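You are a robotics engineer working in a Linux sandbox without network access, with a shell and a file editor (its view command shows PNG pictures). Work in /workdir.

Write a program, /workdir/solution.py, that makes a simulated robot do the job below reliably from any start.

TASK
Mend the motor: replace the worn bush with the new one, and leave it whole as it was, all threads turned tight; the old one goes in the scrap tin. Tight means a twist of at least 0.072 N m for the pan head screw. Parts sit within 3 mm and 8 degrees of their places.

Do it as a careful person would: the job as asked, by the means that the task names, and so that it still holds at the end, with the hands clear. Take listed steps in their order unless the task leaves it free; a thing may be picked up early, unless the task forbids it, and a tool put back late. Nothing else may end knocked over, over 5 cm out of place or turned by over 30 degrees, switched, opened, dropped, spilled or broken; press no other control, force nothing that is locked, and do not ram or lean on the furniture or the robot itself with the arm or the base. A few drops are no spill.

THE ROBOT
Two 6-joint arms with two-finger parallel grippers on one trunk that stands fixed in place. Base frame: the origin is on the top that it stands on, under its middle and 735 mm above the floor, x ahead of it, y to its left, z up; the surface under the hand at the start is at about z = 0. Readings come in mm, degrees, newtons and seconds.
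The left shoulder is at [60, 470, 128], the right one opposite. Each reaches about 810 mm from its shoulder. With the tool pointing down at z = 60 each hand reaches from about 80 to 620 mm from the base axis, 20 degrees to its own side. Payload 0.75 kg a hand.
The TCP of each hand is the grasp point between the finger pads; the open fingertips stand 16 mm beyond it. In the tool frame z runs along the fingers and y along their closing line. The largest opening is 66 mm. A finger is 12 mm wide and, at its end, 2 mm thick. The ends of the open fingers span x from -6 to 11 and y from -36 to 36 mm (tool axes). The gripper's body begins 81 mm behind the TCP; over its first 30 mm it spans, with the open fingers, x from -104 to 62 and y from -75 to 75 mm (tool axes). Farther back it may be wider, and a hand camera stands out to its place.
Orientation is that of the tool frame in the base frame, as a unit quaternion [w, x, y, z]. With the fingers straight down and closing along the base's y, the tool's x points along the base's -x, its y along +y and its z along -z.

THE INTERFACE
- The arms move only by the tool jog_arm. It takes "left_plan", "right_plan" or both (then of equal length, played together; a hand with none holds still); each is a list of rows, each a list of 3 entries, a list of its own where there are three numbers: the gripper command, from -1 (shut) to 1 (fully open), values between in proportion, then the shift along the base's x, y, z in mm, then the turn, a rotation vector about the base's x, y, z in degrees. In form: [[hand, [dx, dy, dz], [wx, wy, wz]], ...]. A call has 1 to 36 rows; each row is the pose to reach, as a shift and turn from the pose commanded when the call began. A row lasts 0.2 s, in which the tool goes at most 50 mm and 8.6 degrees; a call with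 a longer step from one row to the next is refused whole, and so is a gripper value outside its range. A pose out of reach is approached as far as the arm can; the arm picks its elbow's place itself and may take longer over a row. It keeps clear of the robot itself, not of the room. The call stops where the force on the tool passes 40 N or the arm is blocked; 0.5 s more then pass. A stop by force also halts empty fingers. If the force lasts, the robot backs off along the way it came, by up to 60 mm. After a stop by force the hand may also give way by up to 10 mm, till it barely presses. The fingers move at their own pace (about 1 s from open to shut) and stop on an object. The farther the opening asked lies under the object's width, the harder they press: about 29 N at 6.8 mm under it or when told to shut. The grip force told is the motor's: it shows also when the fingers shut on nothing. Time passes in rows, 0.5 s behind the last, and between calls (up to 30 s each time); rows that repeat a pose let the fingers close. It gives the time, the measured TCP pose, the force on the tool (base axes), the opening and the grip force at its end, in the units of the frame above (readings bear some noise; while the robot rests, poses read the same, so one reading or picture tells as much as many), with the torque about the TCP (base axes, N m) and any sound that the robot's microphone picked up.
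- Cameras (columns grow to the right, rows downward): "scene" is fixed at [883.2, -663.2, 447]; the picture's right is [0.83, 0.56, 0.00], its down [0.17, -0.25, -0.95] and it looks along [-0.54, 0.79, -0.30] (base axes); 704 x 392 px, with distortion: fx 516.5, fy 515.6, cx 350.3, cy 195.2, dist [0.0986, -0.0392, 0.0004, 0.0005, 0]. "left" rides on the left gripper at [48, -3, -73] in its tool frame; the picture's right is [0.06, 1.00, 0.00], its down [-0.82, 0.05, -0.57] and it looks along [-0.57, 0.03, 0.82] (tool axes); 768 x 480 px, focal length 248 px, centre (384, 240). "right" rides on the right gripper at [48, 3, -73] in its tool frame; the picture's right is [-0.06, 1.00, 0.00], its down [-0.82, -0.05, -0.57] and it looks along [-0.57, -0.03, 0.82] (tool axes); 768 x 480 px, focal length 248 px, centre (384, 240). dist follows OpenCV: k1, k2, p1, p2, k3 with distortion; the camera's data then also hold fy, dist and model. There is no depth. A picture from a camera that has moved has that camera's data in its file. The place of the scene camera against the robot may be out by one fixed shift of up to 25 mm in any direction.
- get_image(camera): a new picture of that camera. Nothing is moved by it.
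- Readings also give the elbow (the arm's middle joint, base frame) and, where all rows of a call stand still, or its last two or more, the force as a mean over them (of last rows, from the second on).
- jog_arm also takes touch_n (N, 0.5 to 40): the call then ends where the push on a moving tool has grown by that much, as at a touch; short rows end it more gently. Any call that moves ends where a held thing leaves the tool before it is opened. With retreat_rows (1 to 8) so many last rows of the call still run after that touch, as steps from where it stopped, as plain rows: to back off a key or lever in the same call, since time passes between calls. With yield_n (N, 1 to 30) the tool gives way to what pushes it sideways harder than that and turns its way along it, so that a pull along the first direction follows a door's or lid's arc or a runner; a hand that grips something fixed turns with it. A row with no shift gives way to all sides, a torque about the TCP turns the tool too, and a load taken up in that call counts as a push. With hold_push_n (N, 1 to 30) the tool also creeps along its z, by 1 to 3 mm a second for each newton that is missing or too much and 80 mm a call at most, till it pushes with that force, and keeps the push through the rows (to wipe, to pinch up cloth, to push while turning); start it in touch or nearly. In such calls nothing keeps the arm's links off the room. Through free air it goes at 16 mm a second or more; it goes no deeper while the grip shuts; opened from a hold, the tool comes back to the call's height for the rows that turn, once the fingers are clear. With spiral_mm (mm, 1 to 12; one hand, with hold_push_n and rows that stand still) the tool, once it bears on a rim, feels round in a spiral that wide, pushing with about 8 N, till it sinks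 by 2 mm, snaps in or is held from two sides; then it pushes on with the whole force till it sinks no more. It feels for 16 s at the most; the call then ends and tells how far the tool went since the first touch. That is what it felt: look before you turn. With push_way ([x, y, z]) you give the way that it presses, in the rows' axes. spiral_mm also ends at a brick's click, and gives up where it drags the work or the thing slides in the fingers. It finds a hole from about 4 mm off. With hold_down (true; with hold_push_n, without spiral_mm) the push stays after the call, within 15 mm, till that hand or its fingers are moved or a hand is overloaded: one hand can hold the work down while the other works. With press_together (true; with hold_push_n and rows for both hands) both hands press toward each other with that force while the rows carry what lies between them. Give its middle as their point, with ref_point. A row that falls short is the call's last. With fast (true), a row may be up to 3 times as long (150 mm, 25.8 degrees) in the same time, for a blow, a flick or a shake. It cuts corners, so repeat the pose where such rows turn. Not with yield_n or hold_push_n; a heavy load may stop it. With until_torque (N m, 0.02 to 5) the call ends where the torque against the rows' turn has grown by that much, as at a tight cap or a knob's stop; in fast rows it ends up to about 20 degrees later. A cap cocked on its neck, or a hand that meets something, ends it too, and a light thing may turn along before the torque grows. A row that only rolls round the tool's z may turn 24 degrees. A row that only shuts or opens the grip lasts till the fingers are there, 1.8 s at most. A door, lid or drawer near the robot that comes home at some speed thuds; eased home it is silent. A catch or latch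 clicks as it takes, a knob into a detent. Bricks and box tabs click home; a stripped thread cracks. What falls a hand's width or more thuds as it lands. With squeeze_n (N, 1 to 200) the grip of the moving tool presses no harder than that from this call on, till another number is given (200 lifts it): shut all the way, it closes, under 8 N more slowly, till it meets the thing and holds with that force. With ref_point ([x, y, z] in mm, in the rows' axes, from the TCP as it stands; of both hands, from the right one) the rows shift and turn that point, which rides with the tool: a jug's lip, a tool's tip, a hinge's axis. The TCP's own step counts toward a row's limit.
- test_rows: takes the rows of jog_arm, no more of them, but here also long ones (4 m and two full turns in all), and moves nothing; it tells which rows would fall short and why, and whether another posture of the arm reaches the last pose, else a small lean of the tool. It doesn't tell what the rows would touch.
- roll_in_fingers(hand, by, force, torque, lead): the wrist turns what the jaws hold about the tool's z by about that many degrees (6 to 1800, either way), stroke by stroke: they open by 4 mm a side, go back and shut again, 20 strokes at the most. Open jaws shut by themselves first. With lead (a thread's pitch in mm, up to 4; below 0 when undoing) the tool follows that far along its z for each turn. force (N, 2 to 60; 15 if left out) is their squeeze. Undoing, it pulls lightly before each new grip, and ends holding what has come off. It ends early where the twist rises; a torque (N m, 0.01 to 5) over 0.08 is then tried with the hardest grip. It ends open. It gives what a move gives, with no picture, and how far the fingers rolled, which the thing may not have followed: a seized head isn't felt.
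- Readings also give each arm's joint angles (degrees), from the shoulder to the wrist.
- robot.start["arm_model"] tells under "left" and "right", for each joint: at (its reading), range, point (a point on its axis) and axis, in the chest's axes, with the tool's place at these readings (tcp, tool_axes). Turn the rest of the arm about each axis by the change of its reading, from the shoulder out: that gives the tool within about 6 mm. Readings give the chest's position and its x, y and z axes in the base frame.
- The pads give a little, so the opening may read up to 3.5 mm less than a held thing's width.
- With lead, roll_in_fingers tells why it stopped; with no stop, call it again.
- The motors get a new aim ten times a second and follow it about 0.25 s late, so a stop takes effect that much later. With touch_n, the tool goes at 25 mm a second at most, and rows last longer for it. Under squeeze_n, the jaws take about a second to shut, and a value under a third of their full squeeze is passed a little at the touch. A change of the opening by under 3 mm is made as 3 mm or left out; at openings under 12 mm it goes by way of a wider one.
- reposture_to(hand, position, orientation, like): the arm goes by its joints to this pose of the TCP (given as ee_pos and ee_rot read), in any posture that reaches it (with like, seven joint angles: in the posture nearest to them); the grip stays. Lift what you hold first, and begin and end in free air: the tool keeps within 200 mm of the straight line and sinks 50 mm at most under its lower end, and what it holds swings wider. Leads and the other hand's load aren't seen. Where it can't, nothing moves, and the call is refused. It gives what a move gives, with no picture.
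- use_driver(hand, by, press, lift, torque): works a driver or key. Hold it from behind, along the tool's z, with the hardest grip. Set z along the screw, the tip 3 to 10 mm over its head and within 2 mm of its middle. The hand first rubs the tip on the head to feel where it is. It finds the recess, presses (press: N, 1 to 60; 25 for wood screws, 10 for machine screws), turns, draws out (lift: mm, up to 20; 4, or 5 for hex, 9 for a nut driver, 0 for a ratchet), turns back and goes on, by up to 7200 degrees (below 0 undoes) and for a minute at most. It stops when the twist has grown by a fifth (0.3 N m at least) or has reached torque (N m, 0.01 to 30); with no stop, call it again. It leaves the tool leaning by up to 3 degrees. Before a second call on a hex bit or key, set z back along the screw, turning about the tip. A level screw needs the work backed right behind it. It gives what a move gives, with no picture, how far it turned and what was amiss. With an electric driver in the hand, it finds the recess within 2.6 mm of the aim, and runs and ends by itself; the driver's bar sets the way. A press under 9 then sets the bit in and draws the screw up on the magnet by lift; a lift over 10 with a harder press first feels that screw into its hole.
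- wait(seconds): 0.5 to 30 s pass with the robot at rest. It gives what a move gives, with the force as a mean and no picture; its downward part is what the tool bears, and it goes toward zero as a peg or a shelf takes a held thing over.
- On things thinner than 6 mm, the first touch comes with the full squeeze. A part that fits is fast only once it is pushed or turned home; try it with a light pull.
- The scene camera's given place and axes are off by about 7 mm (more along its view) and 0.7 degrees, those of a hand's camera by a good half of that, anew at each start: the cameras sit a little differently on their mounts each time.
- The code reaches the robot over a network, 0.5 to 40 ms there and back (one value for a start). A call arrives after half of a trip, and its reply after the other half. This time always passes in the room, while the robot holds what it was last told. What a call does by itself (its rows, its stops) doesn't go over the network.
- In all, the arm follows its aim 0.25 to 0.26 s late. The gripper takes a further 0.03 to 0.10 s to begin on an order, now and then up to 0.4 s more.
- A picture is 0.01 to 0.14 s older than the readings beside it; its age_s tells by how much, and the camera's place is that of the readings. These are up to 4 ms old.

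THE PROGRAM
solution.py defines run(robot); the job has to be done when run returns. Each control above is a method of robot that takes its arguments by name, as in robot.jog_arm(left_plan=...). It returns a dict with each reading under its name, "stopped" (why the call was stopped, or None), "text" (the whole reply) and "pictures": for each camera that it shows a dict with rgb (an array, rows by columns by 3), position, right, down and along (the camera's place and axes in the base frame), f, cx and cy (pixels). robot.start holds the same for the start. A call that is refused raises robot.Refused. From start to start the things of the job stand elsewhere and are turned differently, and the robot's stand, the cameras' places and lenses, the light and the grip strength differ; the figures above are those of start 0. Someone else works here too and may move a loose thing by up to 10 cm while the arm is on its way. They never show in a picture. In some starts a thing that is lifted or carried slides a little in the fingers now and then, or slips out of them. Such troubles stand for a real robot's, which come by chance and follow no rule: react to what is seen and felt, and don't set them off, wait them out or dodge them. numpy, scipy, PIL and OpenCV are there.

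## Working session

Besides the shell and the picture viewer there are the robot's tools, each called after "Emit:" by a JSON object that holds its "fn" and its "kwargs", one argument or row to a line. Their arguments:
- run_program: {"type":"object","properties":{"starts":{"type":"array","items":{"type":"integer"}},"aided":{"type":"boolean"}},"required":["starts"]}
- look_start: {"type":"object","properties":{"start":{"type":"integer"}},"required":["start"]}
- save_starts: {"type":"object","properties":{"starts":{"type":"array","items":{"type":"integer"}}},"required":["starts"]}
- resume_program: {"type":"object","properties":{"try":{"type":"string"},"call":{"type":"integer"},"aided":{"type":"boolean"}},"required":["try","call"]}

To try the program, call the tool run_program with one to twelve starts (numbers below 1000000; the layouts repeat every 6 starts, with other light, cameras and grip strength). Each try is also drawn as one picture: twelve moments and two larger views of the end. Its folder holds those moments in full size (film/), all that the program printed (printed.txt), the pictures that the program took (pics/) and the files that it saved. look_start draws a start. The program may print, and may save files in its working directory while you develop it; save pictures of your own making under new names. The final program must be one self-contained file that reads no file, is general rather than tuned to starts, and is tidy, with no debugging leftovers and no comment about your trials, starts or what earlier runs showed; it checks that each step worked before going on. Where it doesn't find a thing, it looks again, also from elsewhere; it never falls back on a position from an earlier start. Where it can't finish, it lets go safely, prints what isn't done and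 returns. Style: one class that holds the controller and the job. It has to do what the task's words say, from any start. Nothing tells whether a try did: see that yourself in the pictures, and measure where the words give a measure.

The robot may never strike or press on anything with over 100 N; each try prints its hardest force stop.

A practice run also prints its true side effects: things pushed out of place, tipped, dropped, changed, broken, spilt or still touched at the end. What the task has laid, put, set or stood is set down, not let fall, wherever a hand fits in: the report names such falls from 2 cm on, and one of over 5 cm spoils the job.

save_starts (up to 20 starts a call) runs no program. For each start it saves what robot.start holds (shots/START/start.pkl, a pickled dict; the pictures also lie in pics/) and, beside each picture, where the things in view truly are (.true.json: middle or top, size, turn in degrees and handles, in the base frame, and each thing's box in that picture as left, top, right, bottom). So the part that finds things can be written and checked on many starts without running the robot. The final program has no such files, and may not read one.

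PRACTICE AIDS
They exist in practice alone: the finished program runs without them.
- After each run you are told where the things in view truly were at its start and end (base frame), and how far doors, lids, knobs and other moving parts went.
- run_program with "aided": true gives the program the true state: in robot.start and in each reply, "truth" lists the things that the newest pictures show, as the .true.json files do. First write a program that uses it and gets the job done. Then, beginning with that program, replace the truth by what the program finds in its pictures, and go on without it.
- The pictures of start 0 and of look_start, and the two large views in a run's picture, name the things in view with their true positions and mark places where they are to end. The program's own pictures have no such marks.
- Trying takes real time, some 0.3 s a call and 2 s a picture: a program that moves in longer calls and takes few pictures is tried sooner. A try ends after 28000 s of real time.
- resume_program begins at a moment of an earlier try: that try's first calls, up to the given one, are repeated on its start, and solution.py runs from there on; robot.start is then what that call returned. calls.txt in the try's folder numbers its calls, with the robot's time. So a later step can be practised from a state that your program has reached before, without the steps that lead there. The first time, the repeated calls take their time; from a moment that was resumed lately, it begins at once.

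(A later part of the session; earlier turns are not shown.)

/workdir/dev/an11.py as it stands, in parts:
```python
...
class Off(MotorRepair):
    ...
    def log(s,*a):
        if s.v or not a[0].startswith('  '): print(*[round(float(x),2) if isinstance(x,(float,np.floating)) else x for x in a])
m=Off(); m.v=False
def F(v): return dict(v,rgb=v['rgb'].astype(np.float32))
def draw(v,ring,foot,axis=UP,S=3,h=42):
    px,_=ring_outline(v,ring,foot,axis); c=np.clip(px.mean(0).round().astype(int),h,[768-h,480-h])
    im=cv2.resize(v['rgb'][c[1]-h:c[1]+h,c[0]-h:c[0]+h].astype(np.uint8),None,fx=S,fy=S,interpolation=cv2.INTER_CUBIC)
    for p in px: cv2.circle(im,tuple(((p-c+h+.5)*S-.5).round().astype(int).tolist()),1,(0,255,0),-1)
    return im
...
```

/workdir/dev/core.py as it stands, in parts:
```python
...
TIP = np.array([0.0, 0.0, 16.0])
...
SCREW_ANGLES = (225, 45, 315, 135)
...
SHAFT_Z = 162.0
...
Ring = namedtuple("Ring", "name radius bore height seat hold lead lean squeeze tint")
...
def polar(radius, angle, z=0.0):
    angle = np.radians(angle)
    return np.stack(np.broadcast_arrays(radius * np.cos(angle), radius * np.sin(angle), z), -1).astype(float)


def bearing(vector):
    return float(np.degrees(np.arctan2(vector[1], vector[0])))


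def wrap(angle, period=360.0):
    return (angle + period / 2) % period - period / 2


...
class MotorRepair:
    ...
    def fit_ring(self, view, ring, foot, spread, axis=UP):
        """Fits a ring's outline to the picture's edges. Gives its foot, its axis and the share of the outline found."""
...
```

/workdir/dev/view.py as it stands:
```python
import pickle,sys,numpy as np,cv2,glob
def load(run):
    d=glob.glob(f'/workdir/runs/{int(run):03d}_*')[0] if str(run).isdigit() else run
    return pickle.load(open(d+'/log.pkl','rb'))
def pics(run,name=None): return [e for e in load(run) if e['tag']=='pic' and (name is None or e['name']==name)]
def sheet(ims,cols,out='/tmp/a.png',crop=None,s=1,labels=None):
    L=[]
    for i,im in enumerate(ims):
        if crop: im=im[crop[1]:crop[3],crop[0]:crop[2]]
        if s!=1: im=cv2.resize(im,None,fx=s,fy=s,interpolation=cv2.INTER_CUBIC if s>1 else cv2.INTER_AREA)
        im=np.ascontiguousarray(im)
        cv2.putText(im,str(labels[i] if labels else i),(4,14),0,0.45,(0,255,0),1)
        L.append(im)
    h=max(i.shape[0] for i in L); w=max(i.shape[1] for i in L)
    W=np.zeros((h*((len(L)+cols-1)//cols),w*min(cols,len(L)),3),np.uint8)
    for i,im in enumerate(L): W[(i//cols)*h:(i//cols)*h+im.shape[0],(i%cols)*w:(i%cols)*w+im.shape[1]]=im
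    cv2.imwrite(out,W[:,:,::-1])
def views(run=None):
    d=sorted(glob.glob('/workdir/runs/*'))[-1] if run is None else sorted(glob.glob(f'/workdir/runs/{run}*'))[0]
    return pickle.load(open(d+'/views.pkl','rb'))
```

```bash
cd /workdir; cat > /tmp/v.py <<'E'
import sys; sys.path.insert(0,'dev')
from an11 import *
ims=[]
for run in ('045','042','041_start1','041_start3'):
  V=views(run)
  for v in V:
    tip=v['tcp']+v['tool']@TIP
    if v['hand']=='right' and 27<v['gap']<31 and np.linalg.norm(tip[:2]-v['motor'][:2])<10 and 132<tip[2]<150:
        R=Ring('tip',4.0,2.8,5.0,*[None]*6); foot=np.r_[v['motor'][:2],SHAFT_Z-5.5]
        fits=[m.fit_ring(F(v),R,foot+st,[2,2,.01,.01,.01]) for st in np.r_[[[0,0,0]],polar(2,[0,90,180,270])]]
        f,_,sh=max(fits,key=lambda f:f[2])
        tr=[t['centre'] for t in v['truth'] if 'customer' in t['name']]
        print(run,v['n'],(f-foot)[:2],round(sh,2),tr[0][:2])
        ims.append(draw(v,R,f,S=3,h=26))
sheet(ims,10)
E
python3 /tmp/v.py
```

```text
045 668 [2.55 0.63] 0.67 [415.0, -50.0]
045 689 [-0.99  0.74] 0.71 [414.0, -50.0]
045 714 [-1.86 -0.01] 0.62 [414.0, -50.0]
045 743 [-2.01 -0.63] 0.75 [414.0, -50.0]
045 771 [-1.23 -0.13] 0.71 [414.0, -50.0]
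045 796 [0.93 1.87] 0.65 [411.0, -51.0]
045 827 [0.76 1.19] 0.67 [411.0, -51.0]
045 854 [ 0.69 -1.33] 0.67 [411.0, -51.0]
042 670 [2.26 1.04] 0.64 [414.0, -50.0]
042 695 [-1.43 -0.28] 0.69 [414.0, -50.0]
042 727 [-0.37  2.03] 0.71 [414.0, -50.0]
042 757 [-0.07  0.51] 0.73 [414.0, -50.0]
042 779 [3.58 0.6 ] 0.69 [414.0, -50.0]
041_start1 370 [-0.83 -0.08] 0.76 [414.0, -50.0]
041_start1 697 [-0.47  0.15] 0.75 [414.0, -50.0]
041_start1 699 [-0.52  0.13] 0.75 [414.0, -50.0]
041_start1 713 [-0.69 -0.11] 0.75 [414.0, -50.0]
041_start1 715 [-0.65 -0.24] 0.75 [414.0, -50.0]
041_start1 744 [-0.79  0.05] 0.69 [414.0, -50.0]
041_start1 746 [-0.69  0.03] 0.73 [414.0, -50.0]
041_start1 777 [-1.62 -0.5 ] 0.78 [414.0, -50.0]
041_start1 779 [-0.7   0.02] 0.75 [414.0, -50.0]
041_start1 797 [-0.12 -0.58] 0.73 [414.0, -50.0]
041_start1 799 [ 0.12 -0.36] 0.78 [414.0, -50.0]
041_start3 324 [-0.58 -0.24] 0.71 [414.0, -49.0]
041_start3 666 [-0.71 -0.04] 0.73 [415.0, -50.0]
041_start3 668 [-0.83 -0.01] 0.67 [415.0, -50.0]
041_start3 696 [-0.45 -0.59] 0.75 [414.0, -50.0]
041_start3 698 [-0.81  0.27] 0.75 [414.0, -50.0]
041_start3 710 [-0.8  -0.67] 0.78 [414.0, -50.0]
041_start3 712 [-0.82  0.22] 0.73 [414.0, -50.0]
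041_start3 735 [-0.7   0.09] 0.75 [414.0, -50.0]
041_start3 737 [-0.7   0.04] 0.73 [414.0, -50.0]
```

View /tmp/a.png

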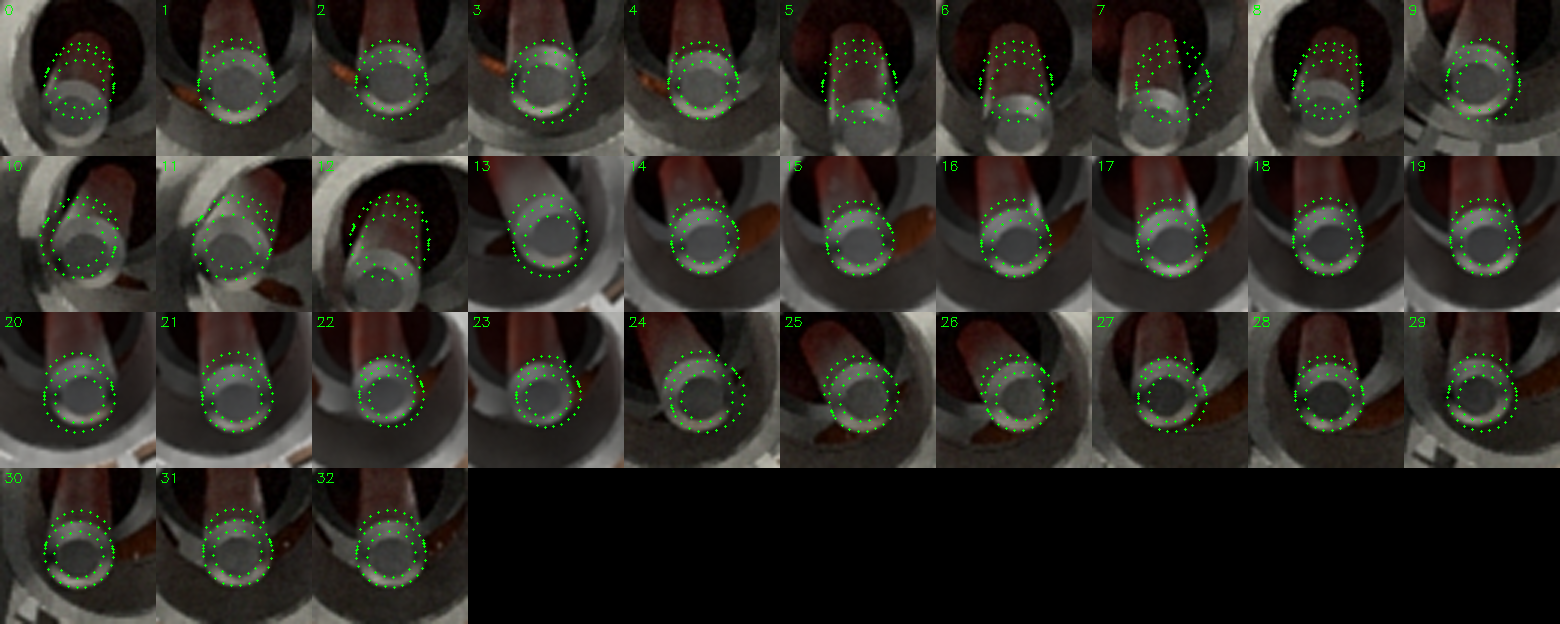

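```bash
cd /workdir; cat > /tmp/v.py <<'E'
import sys; sys.path.insert(0,'dev')
from an11 import *
V=[v for v in views('045') if 'cuts' in v]
ims=[];lab=[]
for a,b in zip(V[::2],V[1::2]):
    for v in (a,b):
        for c in v['cuts']: ims.append(np.repeat(c[::-1,:,None],3,2).astype(np.uint8)); lab.append(f"{v['cap'][2]-115:.1f}")
sheet(ims,8,s=1.7,labels=lab)
E
python3 /tmp/v.py
```

```text
(no output)
```

View /tmp/a.png

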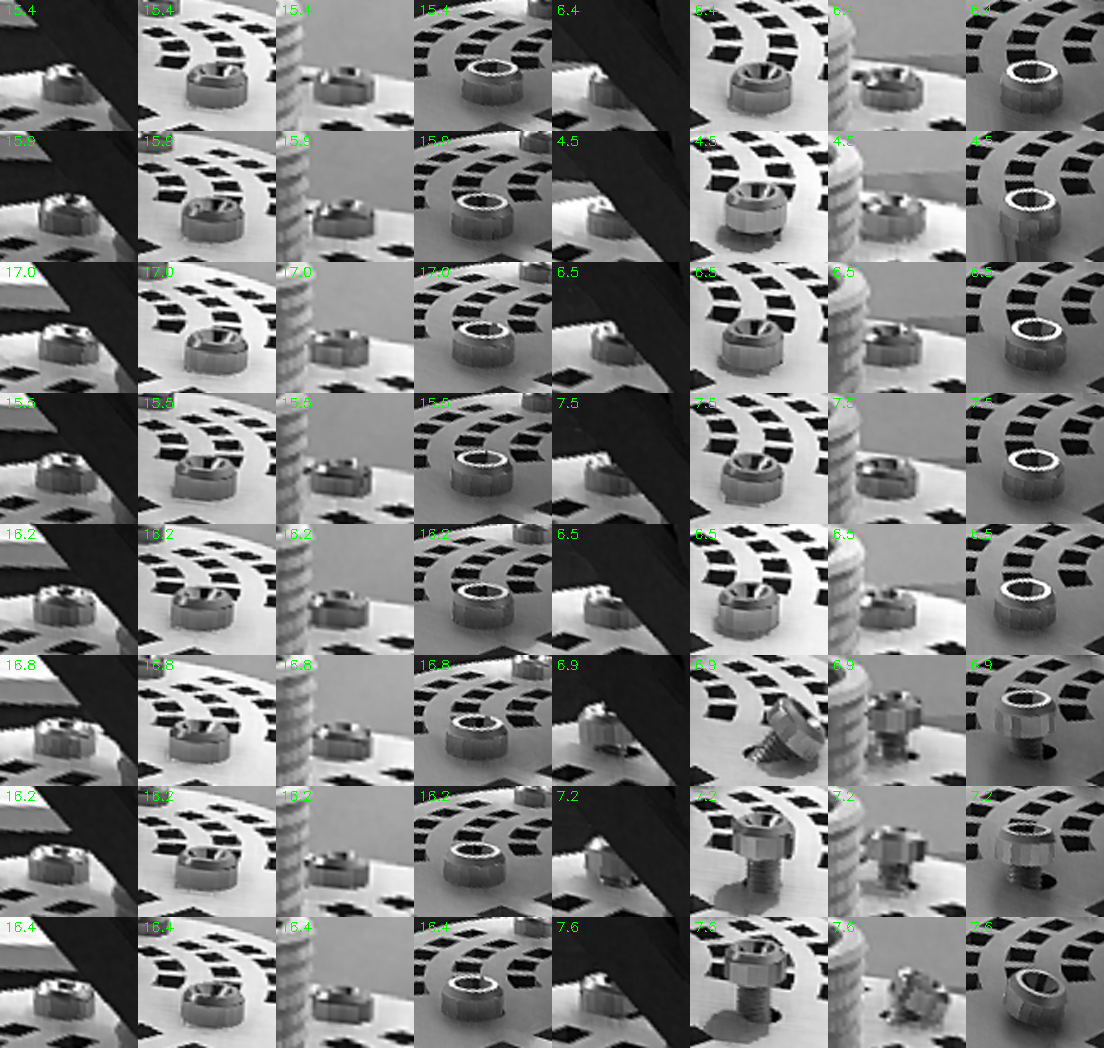

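```bash
cd /workdir; cat > dev/an17.py <<'E'
import sys; sys.path.insert(0,'/workdir/dev')
from an11 import *
def score(a,b):
    a=cv2.GaussianBlur(np.log(a+25),(0,0),1.5); b=cv2.GaussianBlur(np.log(b+25),(0,0),1.5)
    t=a[14:42,20:61]
    r=cv2.matchTemplate(b,t,cv2.TM_CCOEFF_NORMED)
    r=r[:,20-12:20+13]
    prof=r.max(1); dz=(np.arange(len(prof))-14)/4
    low=prof[np.abs(dz)<=1.0]; high=prof[(dz>1.6)&(dz<6.5)]
    return low.max(),high.max(),dz[prof.argmax()]
if __name__=='__main__':
  for run in sys.argv[1:]:
    V=[v for v in views(run) if 'cuts' in v]
    for a,b in zip(V[::2],V[1::2]):
        T=[t for t in b['truth'] if 'centre' in t]; H=[t for t in T if 'head' in t['name']]
        out=[]
        for ang,ca,cb in zip(SCREW_ANGLES,a['cuts'],b['cuts']):
            h=[t for t in H if abs(wrap(bearing(np.array(t['centre'])-[430,-50,0])-ang))<30]
            out.append('%s %.2f/%.2f %+.1f'%('%d,%2d'%(h[0]['centre'][2],h[0]['tilt']) if h else '   ?  ',*score(ca,cb)))
        print('%.1f'%(b['cap'][2]-115),' | '.join(out))
E
python3 dev/an17.py 045
```

```text
6.4 118, 2 0.77/0.61 +0.0 | 115, 2 0.62/0.55 +1.0 | 116, 2 0.80/0.43 -0.5 | 117, 2 0.60/0.35 -0.5
4.5 116, 2 0.40/0.39 +8.8 | 115, 0 0.39/0.59 +2.0 | 115, 0 0.81/0.49 +0.5 | 115, 2 0.78/0.45 +0.5
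6.5 119, 4 0.55/0.43 +7.5 | 115, 0 0.45/0.40 +1.2 | 116, 1 0.87/0.65 +0.2 | 117, 4 0.82/0.46 +0.2
7.5 120, 4 0.56/0.33 +8.5 | 115, 4 0.73/0.35 +0.8 | 117, 4 0.90/0.62 -0.2 | 118, 4 0.82/0.46 -0.2
6.5 119, 4 0.25/0.24 +7.0 | 115, 0 0.71/0.45 +0.8 | 116, 1 0.94/0.64 +0.0 | 117, 3 0.66/0.39 +0.2
6.9 121, 0 0.33/0.21 -1.0 | 119,42 0.05/0.19 +8.2 | 121, 0 0.60/0.73 +4.5 | 121, 0 0.58/0.56 +1.2
7.2 121, 5 0.22/0.24 +8.8 | 121, 0 0.47/0.39 +0.8 | 121, 5 0.67/0.68 +4.0 | 121, 5 0.50/0.48 +0.2
7.6 121, 1 0.42/0.30 +8.8 | 121, 2 0.57/0.53 +1.2 | 120,30 0.55/0.65 +2.2 | 119,18 0.62/0.43 +0.2
```

```bash
cd /workdir; ls; ls dev; wc -l dev/core.py dev/devtools.py dev/full.py dev/exp23.py; cat mk.sh
```

```text
L
__pycache__
dev
mk.sh
pics
runs
shots
solution.py
start0
an1.py
an10.py
an11.py
an12.py
an13.py
an14.py
an15.py
an16.py
an17.py
an2.py
an3.py
an4.py
an5.py
an6.py
an7.py
an8.py
an9.py
base0.py
base1.py
core.py
core_v1.py
core_v2.py
core_v3.py
devtools.py
exp1.py
exp10.py
exp11.py
exp12.py
exp13.py
exp14.py
exp15.py
exp16.py
exp17.py
exp18.py
exp19.py
exp2.py
exp20.py
exp21.py
exp22.py
exp23.py
exp24.py
exp3.py
exp4.py
exp5.py
exp6.py
exp7.py
exp8.py
exp9.py
full.py
kin.py
view.py
vis.py
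 1129 dev/core.py
   49 dev/devtools.py
   21 dev/full.py
   34 dev/exp23.py
 1233 total
#!/bin/bash
cd /workdir; cat dev/core.py dev/devtools.py dev/$1.py > solution.py; python3 -m py_compile solution.py
```

```bash
cd /workdir; sed -n 1,420p dev/core.py
```

```text
from collections import namedtuple

import cv2
import numpy as np
from scipy.ndimage import map_coordinates
from scipy.optimize import least_squares
from scipy.spatial.transform import Rotation

HANDS = ("left", "right")
JOINTS = [0, 1, 3, 4, 5, 6]
UP = np.array([0.0, 0.0, 1.0])
DOWN = np.diag([-1.0, 1.0, -1.0])
FULL_GAP = 66.0
TIP = np.array([0.0, 0.0, 16.0])
PAD = np.array([3.0, 0.0, 16.0])
WRIST_TO_TCP = 199.7
MAX_REACH = 596.0
CAMERA_AT = {"left": np.array([47.6, -2.8, -72.6]), "right": np.array([47.8, 2.8, -72.5])}
CAMERA_TURN = {"left": (-28.05, -26.47, 83.61), "right": (-26.9, -28.52, 90.19)}
TIP_CORNERS_X = (8.5, -1.9)
TAP_SCATTER = np.array([0.03, 0.05, 0.1, 0.09, 0.14, 0.1])

BOARD_Z = 12.0
CAP_Z = 115.0
SCREW_ANGLES = (225, 45, 315, 135)
SCREW_CIRCLE = 36.0
PITCH = 0.8
THREAD_LENGTH = 5.0
POST_Z = 111.6
SCREW_REACH = 10.6
SAFE_Z = 195.0
TIN_SIZE = (90.0, 110.0)
TIN_RIM_Z = 32.0
TIN_FLOOR_Z = 16.0
LOOKOUTS = ((410, -70), (400, -150), (350, -20), (480, -130), (420, -260), (330, -120))
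# Places of the fingertips for calibration: short of the cap, height over it, lean and roll.
CAP_VIEWS = {"right": ((10, 80, 14, 0), (10, 70, 12, 75), (25, 68, 8, 150), (0, 68, 17, 160), (10, 70, 20, 75),
                       (10, 70, 14, -60), (-10, 70, 30, 0), (110, 70, 25, 0), (25, 68, 8, -20)),
             "left": ((20, 80, 14, 0), (20, 70, 12, 75), (50, 68, 8, 150), (20, 70, 14, -60), (10, 70, 33, 0), (140, 70, 25, 0))}
CAP_HEIGHT = 41.0
CAP_LEAN = 17.0
CAP_ROLL = -156.0
LOW_Z = 75.0
STROKE_LOSS = 10.0
TIGHT = 0.074
LOOSE = 0.045
BOSS_WIDTH = 33.0
SHAFT_Z = 162.0

# seat: height of the foot in the motor; hold: height of the fingertips over the foot; lead: height of the first
# narrow bore over the foot; tint: colour of the top face against the board, as logarithms of red/green and green/blue.
Ring = namedtuple("Ring", "name radius bore height seat hold lead lean squeeze tint")
SLINGER = Ring("oil slinger", 10.0, 4.5, 8.0, 110.0, 2.8, 0.0, 18.0, 3.0, (0.67, -0.18))
RETAINER = Ring("bush retainer", 14.4, 5.0, 30.0, 80.0, 13.0, 28.0, 18.0, 200.0, (-0.14, -0.27))
FELT = Ring("felt ring", 11.0, 4.5, 8.0, 100.0, 2.8, 0.0, 18.0, 3.0, (-0.04, 0.2))
WORN_BUSH = Ring("worn bush", 8.0, 4.6, 20.0, 80.0, 12.0, 0.0, 18.0, 200.0, (-0.05, -0.17))
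SCREW_HEAD = Ring("screw head", 4.4, 3.0, 3.5, *[None] * 6)
Held = namedtuple("Held", "ring foot axis")
Cap = namedtuple("Cap", "top axes")
NEW_BUSH = Ring("new bush", 8.0, 4.4, 20.0, 80.0, 12.0, 0.0, 18.0, 200.0, (0.15, 0.3))


def turn(vector):
    """Rotation matrix of a rotation vector in degrees."""
    return cv2.Rodrigues(np.radians(np.asarray(vector, float)))[0]


def turn_of(matrix):
    """Rotation vector in degrees of a rotation matrix."""
    return Rotation.from_matrix(matrix).as_rotvec(degrees=True)


def about_z(angle):
    return turn([0, 0, angle])


def unit(vector):
    vector = np.asarray(vector, float)
    return vector / np.linalg.norm(vector, axis=-1, keepdims=True)


def polar(radius, angle, z=0.0):
    angle = np.radians(angle)
    return np.stack(np.broadcast_arrays(radius * np.cos(angle), radius * np.sin(angle), z), -1).astype(float)


def bearing(vector):
    return float(np.degrees(np.arctan2(vector[1], vector[0])))


def wrap(angle, period=360.0):
    return (angle + period / 2) % period - period / 2


def sample(image, pixels):
    return map_coordinates(image, [pixels[..., 1], pixels[..., 0]], order=1, mode="nearest")


def project(view, points):
    local = (np.asarray(points, float) - view["at"]) @ view["axes"]
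    return local[..., :2] / np.maximum(local[..., 2:], 1e-3) * view["f"] + view["centre"]


def rays(view, pixels):
    flat = (np.asarray(pixels, float) - view["centre"]) / view["f"]
    return np.concatenate([flat, np.ones_like(flat[..., :1])], -1) @ view["axes"].T


def on_level(view, pixels, z):
    ray = rays(view, pixels)
    return view["at"] + ray * (z - view["at"][2]) / np.minimum(ray[..., 2:], -1e-6)


def colours(image, pixels):
    flat = pixels.reshape(-1, pixels.shape[-2], 2).astype(np.float32)
    return cv2.remap(image, flat, None, cv2.INTER_LINEAR, borderMode=cv2.BORDER_REPLICATE).reshape(*pixels.shape[:-1], 3)


def contrast(image, pixels, steps):
    first, second = colours(image, pixels + steps), colours(image, pixels - steps)
    return np.linalg.norm(first - second, axis=-1), (first + second).mean(-1) / 2 + 25


def ring_outline(view, ring, foot, axis=UP, swell=0.0):
    """Pixels along a ring's visible edges, and the normals there. Takes many places at once."""
    foot = np.asarray(foot, float)[..., None, :]
    sight = view["at"] - foot
    near = unit(sight - (sight @ axis)[..., None] * axis)
    angle = np.radians(np.r_[0:360:15, 0:360:22.5, -60:61:15, [-87, 87] * 3])[:, None]
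    radius = np.repeat([ring.radius + swell, ring.bore, ring.radius + swell], [24, 16, 15])[:, None]
    height = np.repeat([1, 0, 0.25, 0.5, 0.75], [40, 9, 2, 2, 2])[:, None] * ring.height
    outward = np.cos(angle) * near + np.sin(angle) * np.cross(axis, near)
    points = foot + radius * outward + height * axis
    along = np.cross(axis, outward)
    along[..., -6:, :] = axis
    pixels = project(view, points)
    return pixels, unit(project(view, points + 0.1 * along) - pixels + 1e-9)[..., ::-1] * [-1, 1]


VENTS = np.concatenate([
    polar(radius, sector + (np.arange(count) - (count - 1) / 2) * pitch)
    for sector in (0, 90, 180, 270)
    for radius, pitch, count in ((24.5, 22.0, 3), (34.0, 15.4, 4), (43.5, 13.0, 5))])


class Unfinished(Exception):
    pass


class MotorRepair:
    def __init__(self, robot):
        self.robot = robot
        self.chain, self.shoulder = {}, {}
        chest = np.array(robot.start["chest position"], float)
        for hand in HANDS:
            model = robot.start["arm_model"][hand]
            left, _, right = np.linalg.svd(np.array(model["tool_axes"]).T)
            self.chain[hand] = dict(
                zero=np.array(model["at"])[JOINTS], limits=np.array(model["range"])[JOINTS],
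                points=np.array(model["point"])[JOINTS] + chest, axes=unit(np.array(model["axis"])[JOINTS]),
                tcp=np.array(model["tcp"]) + chest, tool=left @ right)
            self.shoulder[hand] = self.chain[hand]["points"][1]
        self.joints, self.reading = {}, None
        self.note(robot.start)
        self.aim = {hand: self.joints[hand] + self.band(hand, self.joints[hand]).mean(0) for hand in HANDS}
        self.band_shift = {hand: np.zeros((2, 6)) for hand in HANDS}
        self.grip = {hand: 1.0 for hand in HANDS}
        self.errors = {hand: np.zeros(12) for hand in HANDS}
        self.motor = None
        self.places = {}

    def log(self, *a):
        pass

    # ---------------------------------------------------------------- kinematics

    def forward(self, hand, joints):
        """TCP position, tool axes and Jacobian (mm and degrees per degree) at these joint angles."""
        chain = self.chain[hand]
        axes, shift, points, lines = np.eye(3), np.zeros(3), [], []
        for point, axis, angle in zip(chain["points"], chain["axes"], joints - chain["zero"]):
            points.append(axes @ point + shift)
            lines.append(axes @ axis)
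            axes = axes @ turn(axis * angle)
            shift = points[-1] - axes @ point
        position = axes @ chain["tcp"] + shift
        lines = np.array(lines)
        jacobian = np.vstack([np.radians(np.cross(lines, position - np.array(points))).T, lines.T])
        return position, axes @ chain["tool"], jacobian

    def inverse(self, hand, position, axes, joints):
        limits = self.chain[hand]["limits"] + [[4, -4]] * 6
        limits[2, 0] = 19.0
        weight = np.array([1, 1, 1, 3, 3, 3.0])
        for _ in range(60):
            now, now_axes, jacobian = self.forward(hand, joints)
            miss = np.r_[position - now, turn_of(axes @ now_axes.T)] * weight
            if np.linalg.norm(miss) < 0.01:
                break
            jacobian = jacobian * weight[:, None]
            step = np.linalg.solve(jacobian.T @ jacobian + 0.003 * np.eye(6), jacobian.T @ miss)
            joints = np.clip(joints + step * min(1, 10 / np.abs(step).max()), limits[:, 0], limits[:, 1])
        return joints, np.linalg.norm(miss)

    def note(self, reply):
        """Keeps a reply, and the joint angles that fit its coarse angles and its finer pose best."""
        self.reading = reply
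        for hand in HANDS:
            coarse = np.array(reply[hand + "_joint angles"], float)[JOINTS]
            position, axes, jacobian = self.forward(hand, coarse)
            read_axes = Rotation.from_quat(np.roll(reply[hand + "_ee_rot"], -1)).as_matrix()
            miss = np.r_[reply[hand + "_ee_pos"] - position, turn_of(read_axes @ axes.T)]
            weight = np.array([10, 10, 10, 15, 15, 15.0])
            self.joints[hand] = coarse + np.linalg.lstsq(
                np.vstack([jacobian * weight[:, None], 25 * np.eye(6)]), np.r_[miss * weight, np.zeros(6)], rcond=None)[0]
        return reply

    def pose(self, hand, point=TIP):
        """Where a point of the tool truly is, and the tool's true axes."""
        position, axes, _ = self.forward(hand, self.joints[hand] + self.errors[hand][:6])
        return position + axes @ point, axes

    def gap(self, hand):
        return self.reading[hand + "_finger_gap"]

    def attitude(self, hand, place, lean=0.0, roll=0.0):
        """Tool axes that lean away from the shoulder; at roll 0 the camera is on the shoulder's side."""
        return about_z(bearing(place - self.shoulder[hand])) @ turn([0, -lean, 0]) @ DOWN @ about_z(roll)

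    def least_lean(self, hand, place, reach=MAX_REACH):
        """The least lean with which the fingertips reach this place."""
        way = place - self.shoulder[hand]
        leans = np.arange(0.0, 70.0, 0.25)
        tool = polar(WRIST_TO_TCP + TIP[2], leans)
        return leans[np.argmax(np.hypot(np.linalg.norm(way[:2]) - tool[:, 1], way[2] + tool[:, 0]) <= reach)]

    # ---------------------------------------------------------------- motion

    def band(self, hand, joints):
        """How far each joint's aim leads it when it creeps down (row 0) or up (row 1) against friction."""
        position, axes, _ = self.forward(hand, joints)
        load = np.linalg.norm((position - WRIST_TO_TCP * axes[:, 2] - self.shoulder[hand])[:2]) - 400
        return np.array([[-0.25, -1.52 - 0.0058 * load, -1.05, -0.2, -0.3, -0.3],
                         [0.28, -0.32 - 0.0015 * load, 0.05, 0.2, 0.15, 0.35]])

    def send(self, hand, aims, gaps=None, **options):
        """Plays a list of joint aims, and of finger openings if given, as rows of jog_arm."""
        for first in range(0, len(aims), 36):
            start, start_axes, _ = self.forward(hand, self.aim[hand])
            rows = []
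            for index, aim in enumerate(aims[first:first + 36], first):
                position, axes, _ = self.forward(hand, aim)
                if gaps is not None:
                    self.grip[hand] = float(np.clip(2 * gaps[index] / FULL_GAP - 1, -1, 1))
                rows.append([self.grip[hand], (position - start).tolist(), turn_of(axes @ start_axes.T).tolist()])
            reply = self.note(self.robot.jog_arm(**{hand + "_plan": rows}, **options))
            self.aim[hand] = aim
            if reply["stopped"]:
                self.log("STOP", reply["stopped"])
                self.hold_here(hand)
                return False
        return True

    def hold_here(self, hand):
        """Gives the arm an absolute aim that holds it where it stands, after the robot moved the aim by itself."""
        self.band_shift[hand][:] = 0
        self.aim[hand] = self.joints[hand] + self.band(hand, self.joints[hand]).mean(0)
        self.fix_aim(hand)

    def fix_aim(self, hand):
        position, axes, _ = self.forward(hand, self.aim[hand])
        try:
            self.note(self.robot.reposture_to(hand=hand, position=position.tolist(),
                                              orientation=np.roll(Rotation.from_matrix(axes).as_quat(), 1).tolist()))
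        except self.robot.Refused as refusal:
            self.log("REFUSED", refusal)
            self.aim[hand] = self.joints[hand].copy()

    def learn_band(self, hand, before, heading):
        """Updates the friction band from how the joints followed a move through free air."""
        joints = self.joints[hand]
        lead = self.aim[hand] - joints - self.band(hand, joints)
        shift = self.band_shift[hand]
        for j in range(6):
            if heading[j]:
                side = int(heading[j] > 0)
                if (joints[j] - before[j]) * heading[j] > 0.5:
                    shift[:, j] += 0.4 * np.clip(lead[side, j] - shift[side, j], -1, 1)

    def follow(self, hand, poses, point=TIP, free=True, **options):
        """Carries a point of the tool through poses, with the aim leading each joint by its friction."""
        offsets = self.errors[hand][:6]
        before = joints = self.joints[hand]
        lead = self.aim[hand] - joints
        anchor, heading, aims = joints.copy(), np.zeros(6), []
        for index, (place, axes) in enumerate(poses, 1):
            joints, miss = self.inverse(hand, place - axes @ point, axes, joints + offsets)
            joints = joints - offsets
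            if miss > (2 if index == len(poses) else 25):
                raise Unfinished(f"a place is out of the {hand} arm's reach")
            moving = np.abs(joints - anchor) > 0.08
            heading[moving] = np.sign(joints - anchor)[moving]
            anchor[moving] = joints[moving]
            band = self.band(hand, joints) + self.band_shift[hand]
            lead = np.where(heading > 0, band[1], np.where(heading < 0, band[0], lead))
            aims.append(joints + lead)
        done = self.send(hand, aims, **options)
        if done and free:
            self.learn_band(hand, before, heading)
        return done

    def glide(self, hand, place, axes=None, point=TIP, step=25.0, **options):
        """Carries a point of the tool along a straight line."""
        origin, origin_axes = self.pose(hand, point)
        swing = np.zeros(3) if axes is None else turn_of(axes @ origin_axes.T)
        count = int(max(np.linalg.norm(place - origin) / step, np.linalg.norm(swing) / 6.0)) + 1
        shares = np.arange(1, count + 1) / count
        poses = [(origin + (place - origin) * share, turn(swing * share) @ origin_axes) for share in shares]
        return self.follow(hand, poses, point, **options)

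    def lean_and_roll(self, hand):
        place, axes = self.pose(hand)
        lean = np.degrees(np.arcsin(axes[:, 2] @ unit((place - self.shoulder[hand]) * [1, 1, 0])))
        roll = bearing(self.attitude(hand, place, lean).T @ axes[:, 0])
        return lean, roll

    def travel(self, hand, place, lean=0.0, roll=None, step=30.0, **options):
        """Carries the fingertips along a straight line, leaning more than asked only where the reach demands."""
        origin, origin_axes = self.pose(hand)
        first = np.array(self.lean_and_roll(hand))
        last = np.array([max(lean, self.least_lean(hand, place)), first[1] if roll is None else roll])
        rest = turn_of(origin_axes @ self.attitude(hand, origin, *first).T)
        swing = np.linalg.norm(last - first) + abs(bearing(place - self.shoulder[hand]) - bearing(origin - self.shoulder[hand]))
        count = int(max(np.linalg.norm(place - origin) / step, swing / 6.5)) + 1
        poses = []
        for share in np.arange(1, count + 1) / count:
            way, (lean, roll) = origin + (place - origin) * share, first + (last - first) * share
            poses.append((way, turn(rest * (1 - share)) @ self.attitude(hand, way, max(lean, self.least_lean(hand, way)), roll)))
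        return self.follow(hand, poses, **options)

    def rise(self, hand, z, step=12.0, **options):
        """Lifts the fingertips straight up to a height."""
        place = self.pose(hand)[0]
        return place[2] > z - 4 or self.travel(hand, np.r_[place[:2], z], self.lean_and_roll(hand)[0], step=step,
                                               free=False, **options)

    def settle(self, hand, place, axes, point=TIP, within=0.4, height=0.8, tries=14):
        """Taps the sticking joints along till a point of the tool rests at a place; tells whether it got there."""
        scale = np.array([1 / within, 1 / within, 1 / height, 0.5, 0.5, 0.5])
        for attempt in range(tries + 1):
            before = self.joints[hand]
            position, now_axes, jacobian = self.forward(hand, before + self.errors[hand][:6])
            arm = now_axes @ point
            miss = np.r_[place - position - arm, turn_of(axes @ now_axes.T)] * scale
            self.log("  settle", miss / scale)
            arrived = max(np.linalg.norm(miss[:2]), abs(miss[2]), np.linalg.norm(miss[3:])) < 1
            if arrived or attempt == tries:
                self.log("settled", attempt, miss / scale)
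                return arrived
            jacobian[:3] += np.radians(np.cross(jacobian[3:].T, arm)).T
            step = self.cheapest_step(jacobian * scale[:, None], miss)
            heading = np.sign(step)
            nominal = self.band(hand, before)
            band = nominal + self.band_shift[hand]
            middle = before + band.mean(0)
            tap = middle + heading * 0.6 * (band[1] - band[0]) + 1.4 * step
            if not self.send(hand, [tap, middle + step]):
                return False
            short = np.clip(step - (self.joints[hand] - before), -0.3, 0.3)
            for j in np.flatnonzero(heading):
                self.band_shift[hand][int(heading[j] > 0), j] += 0.6 * short[j]
            width = np.diff(self.band_shift[hand], axis=0)[0]
            kept = np.clip(width, *(np.diff(nominal, axis=0) * [[-0.4], [0.8]]))
            self.band_shift[hand] = self.band_shift[hand].mean(0) + kept * [[-0.5], [0.5]]

    @staticmethod
    def cheapest_step(jacobian, miss):
        """The joint step that makes up a miss while moving as few joints as it can."""
        best = (np.inf, None)
        lever = np.linalg.norm(jacobian, axis=0)
        for choice in range(1, 64):
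            used = [j for j in range(6) if choice >> j & 1]
            step = np.zeros(6)
            part = jacobian[:, used]
            step[used] = np.linalg.solve(part.T @ part + 0.5 * np.eye(len(used)), part.T @ miss)
            doubt = lever * (TAP_SCATTER + 0.15 * np.abs(step)) * (step != 0)
            cost = np.sum((jacobian @ step - miss) ** 2) + 0.5 * step @ step + 0.5 * doubt @ doubt
            best = min(best, (cost, step), key=lambda entry: entry[0])
        return best[1]

    def set_gap(self, hand, gap, **options):
        self.send(hand, [self.aim[hand]], [gap], **options)

    # ---------------------------------------------------------------- cameras

    def place_camera(self, view, errors):
        position, axes, _ = self.forward(view["hand"], view["joints"] + errors[:6])
        mount = turn(errors[9:12]) @ turn(CAMERA_TURN[view["hand"]])
        return dict(view, at=position + axes @ (CAMERA_AT[view["hand"]] + errors[6:9]), axes=axes @ mount,
                    tcp=position, tool=axes)

    def look(self, hand):
        self.note(self.robot.wait(seconds=0.5))
        picture = self.robot.get_image(camera=hand)["pictures"][hand]
        view = dict(hand=hand, rgb=picture["rgb"].astype(np.float32), f=picture["f"], gap=self.gap(hand),
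                    centre=np.array([picture["cx"], picture["cy"]]) - 0.5, joints=self.joints[hand].copy())
        return self.place_camera(view, self.errors[hand])

    def tip_corners(self, gap):
        return np.array([[x, side * gap / 2, TIP[2]] for side in (-1, 1) for x in TIP_CORNERS_X])

    def find_fingertips(self, view):
        """The two corners of each open fingertip in the picture, or None against an unquiet background."""
        grey = view["rgb"].mean(2)
        tone = np.log(cv2.GaussianBlur(grey, (0, 0), 1) + 10)
        guess = project(view, view["tcp"] + self.tip_corners(view["gap"]) @ view["tool"].T)
        flanks = {"right": (((-28, 10), (-7, 21)), ((30, 6.5), (10, 25))),
                  "left": (((-30, 6.5), (-10, 25)), ((28, 10), (7, 21)))}[view["hand"]]
        shifts = np.stack(np.meshgrid(np.arange(-30, 31), np.arange(-30, 31)), -1).reshape(-1, 1, 1, 2)
        across, corners = np.arange(-5, 5.01, 0.25), []
```

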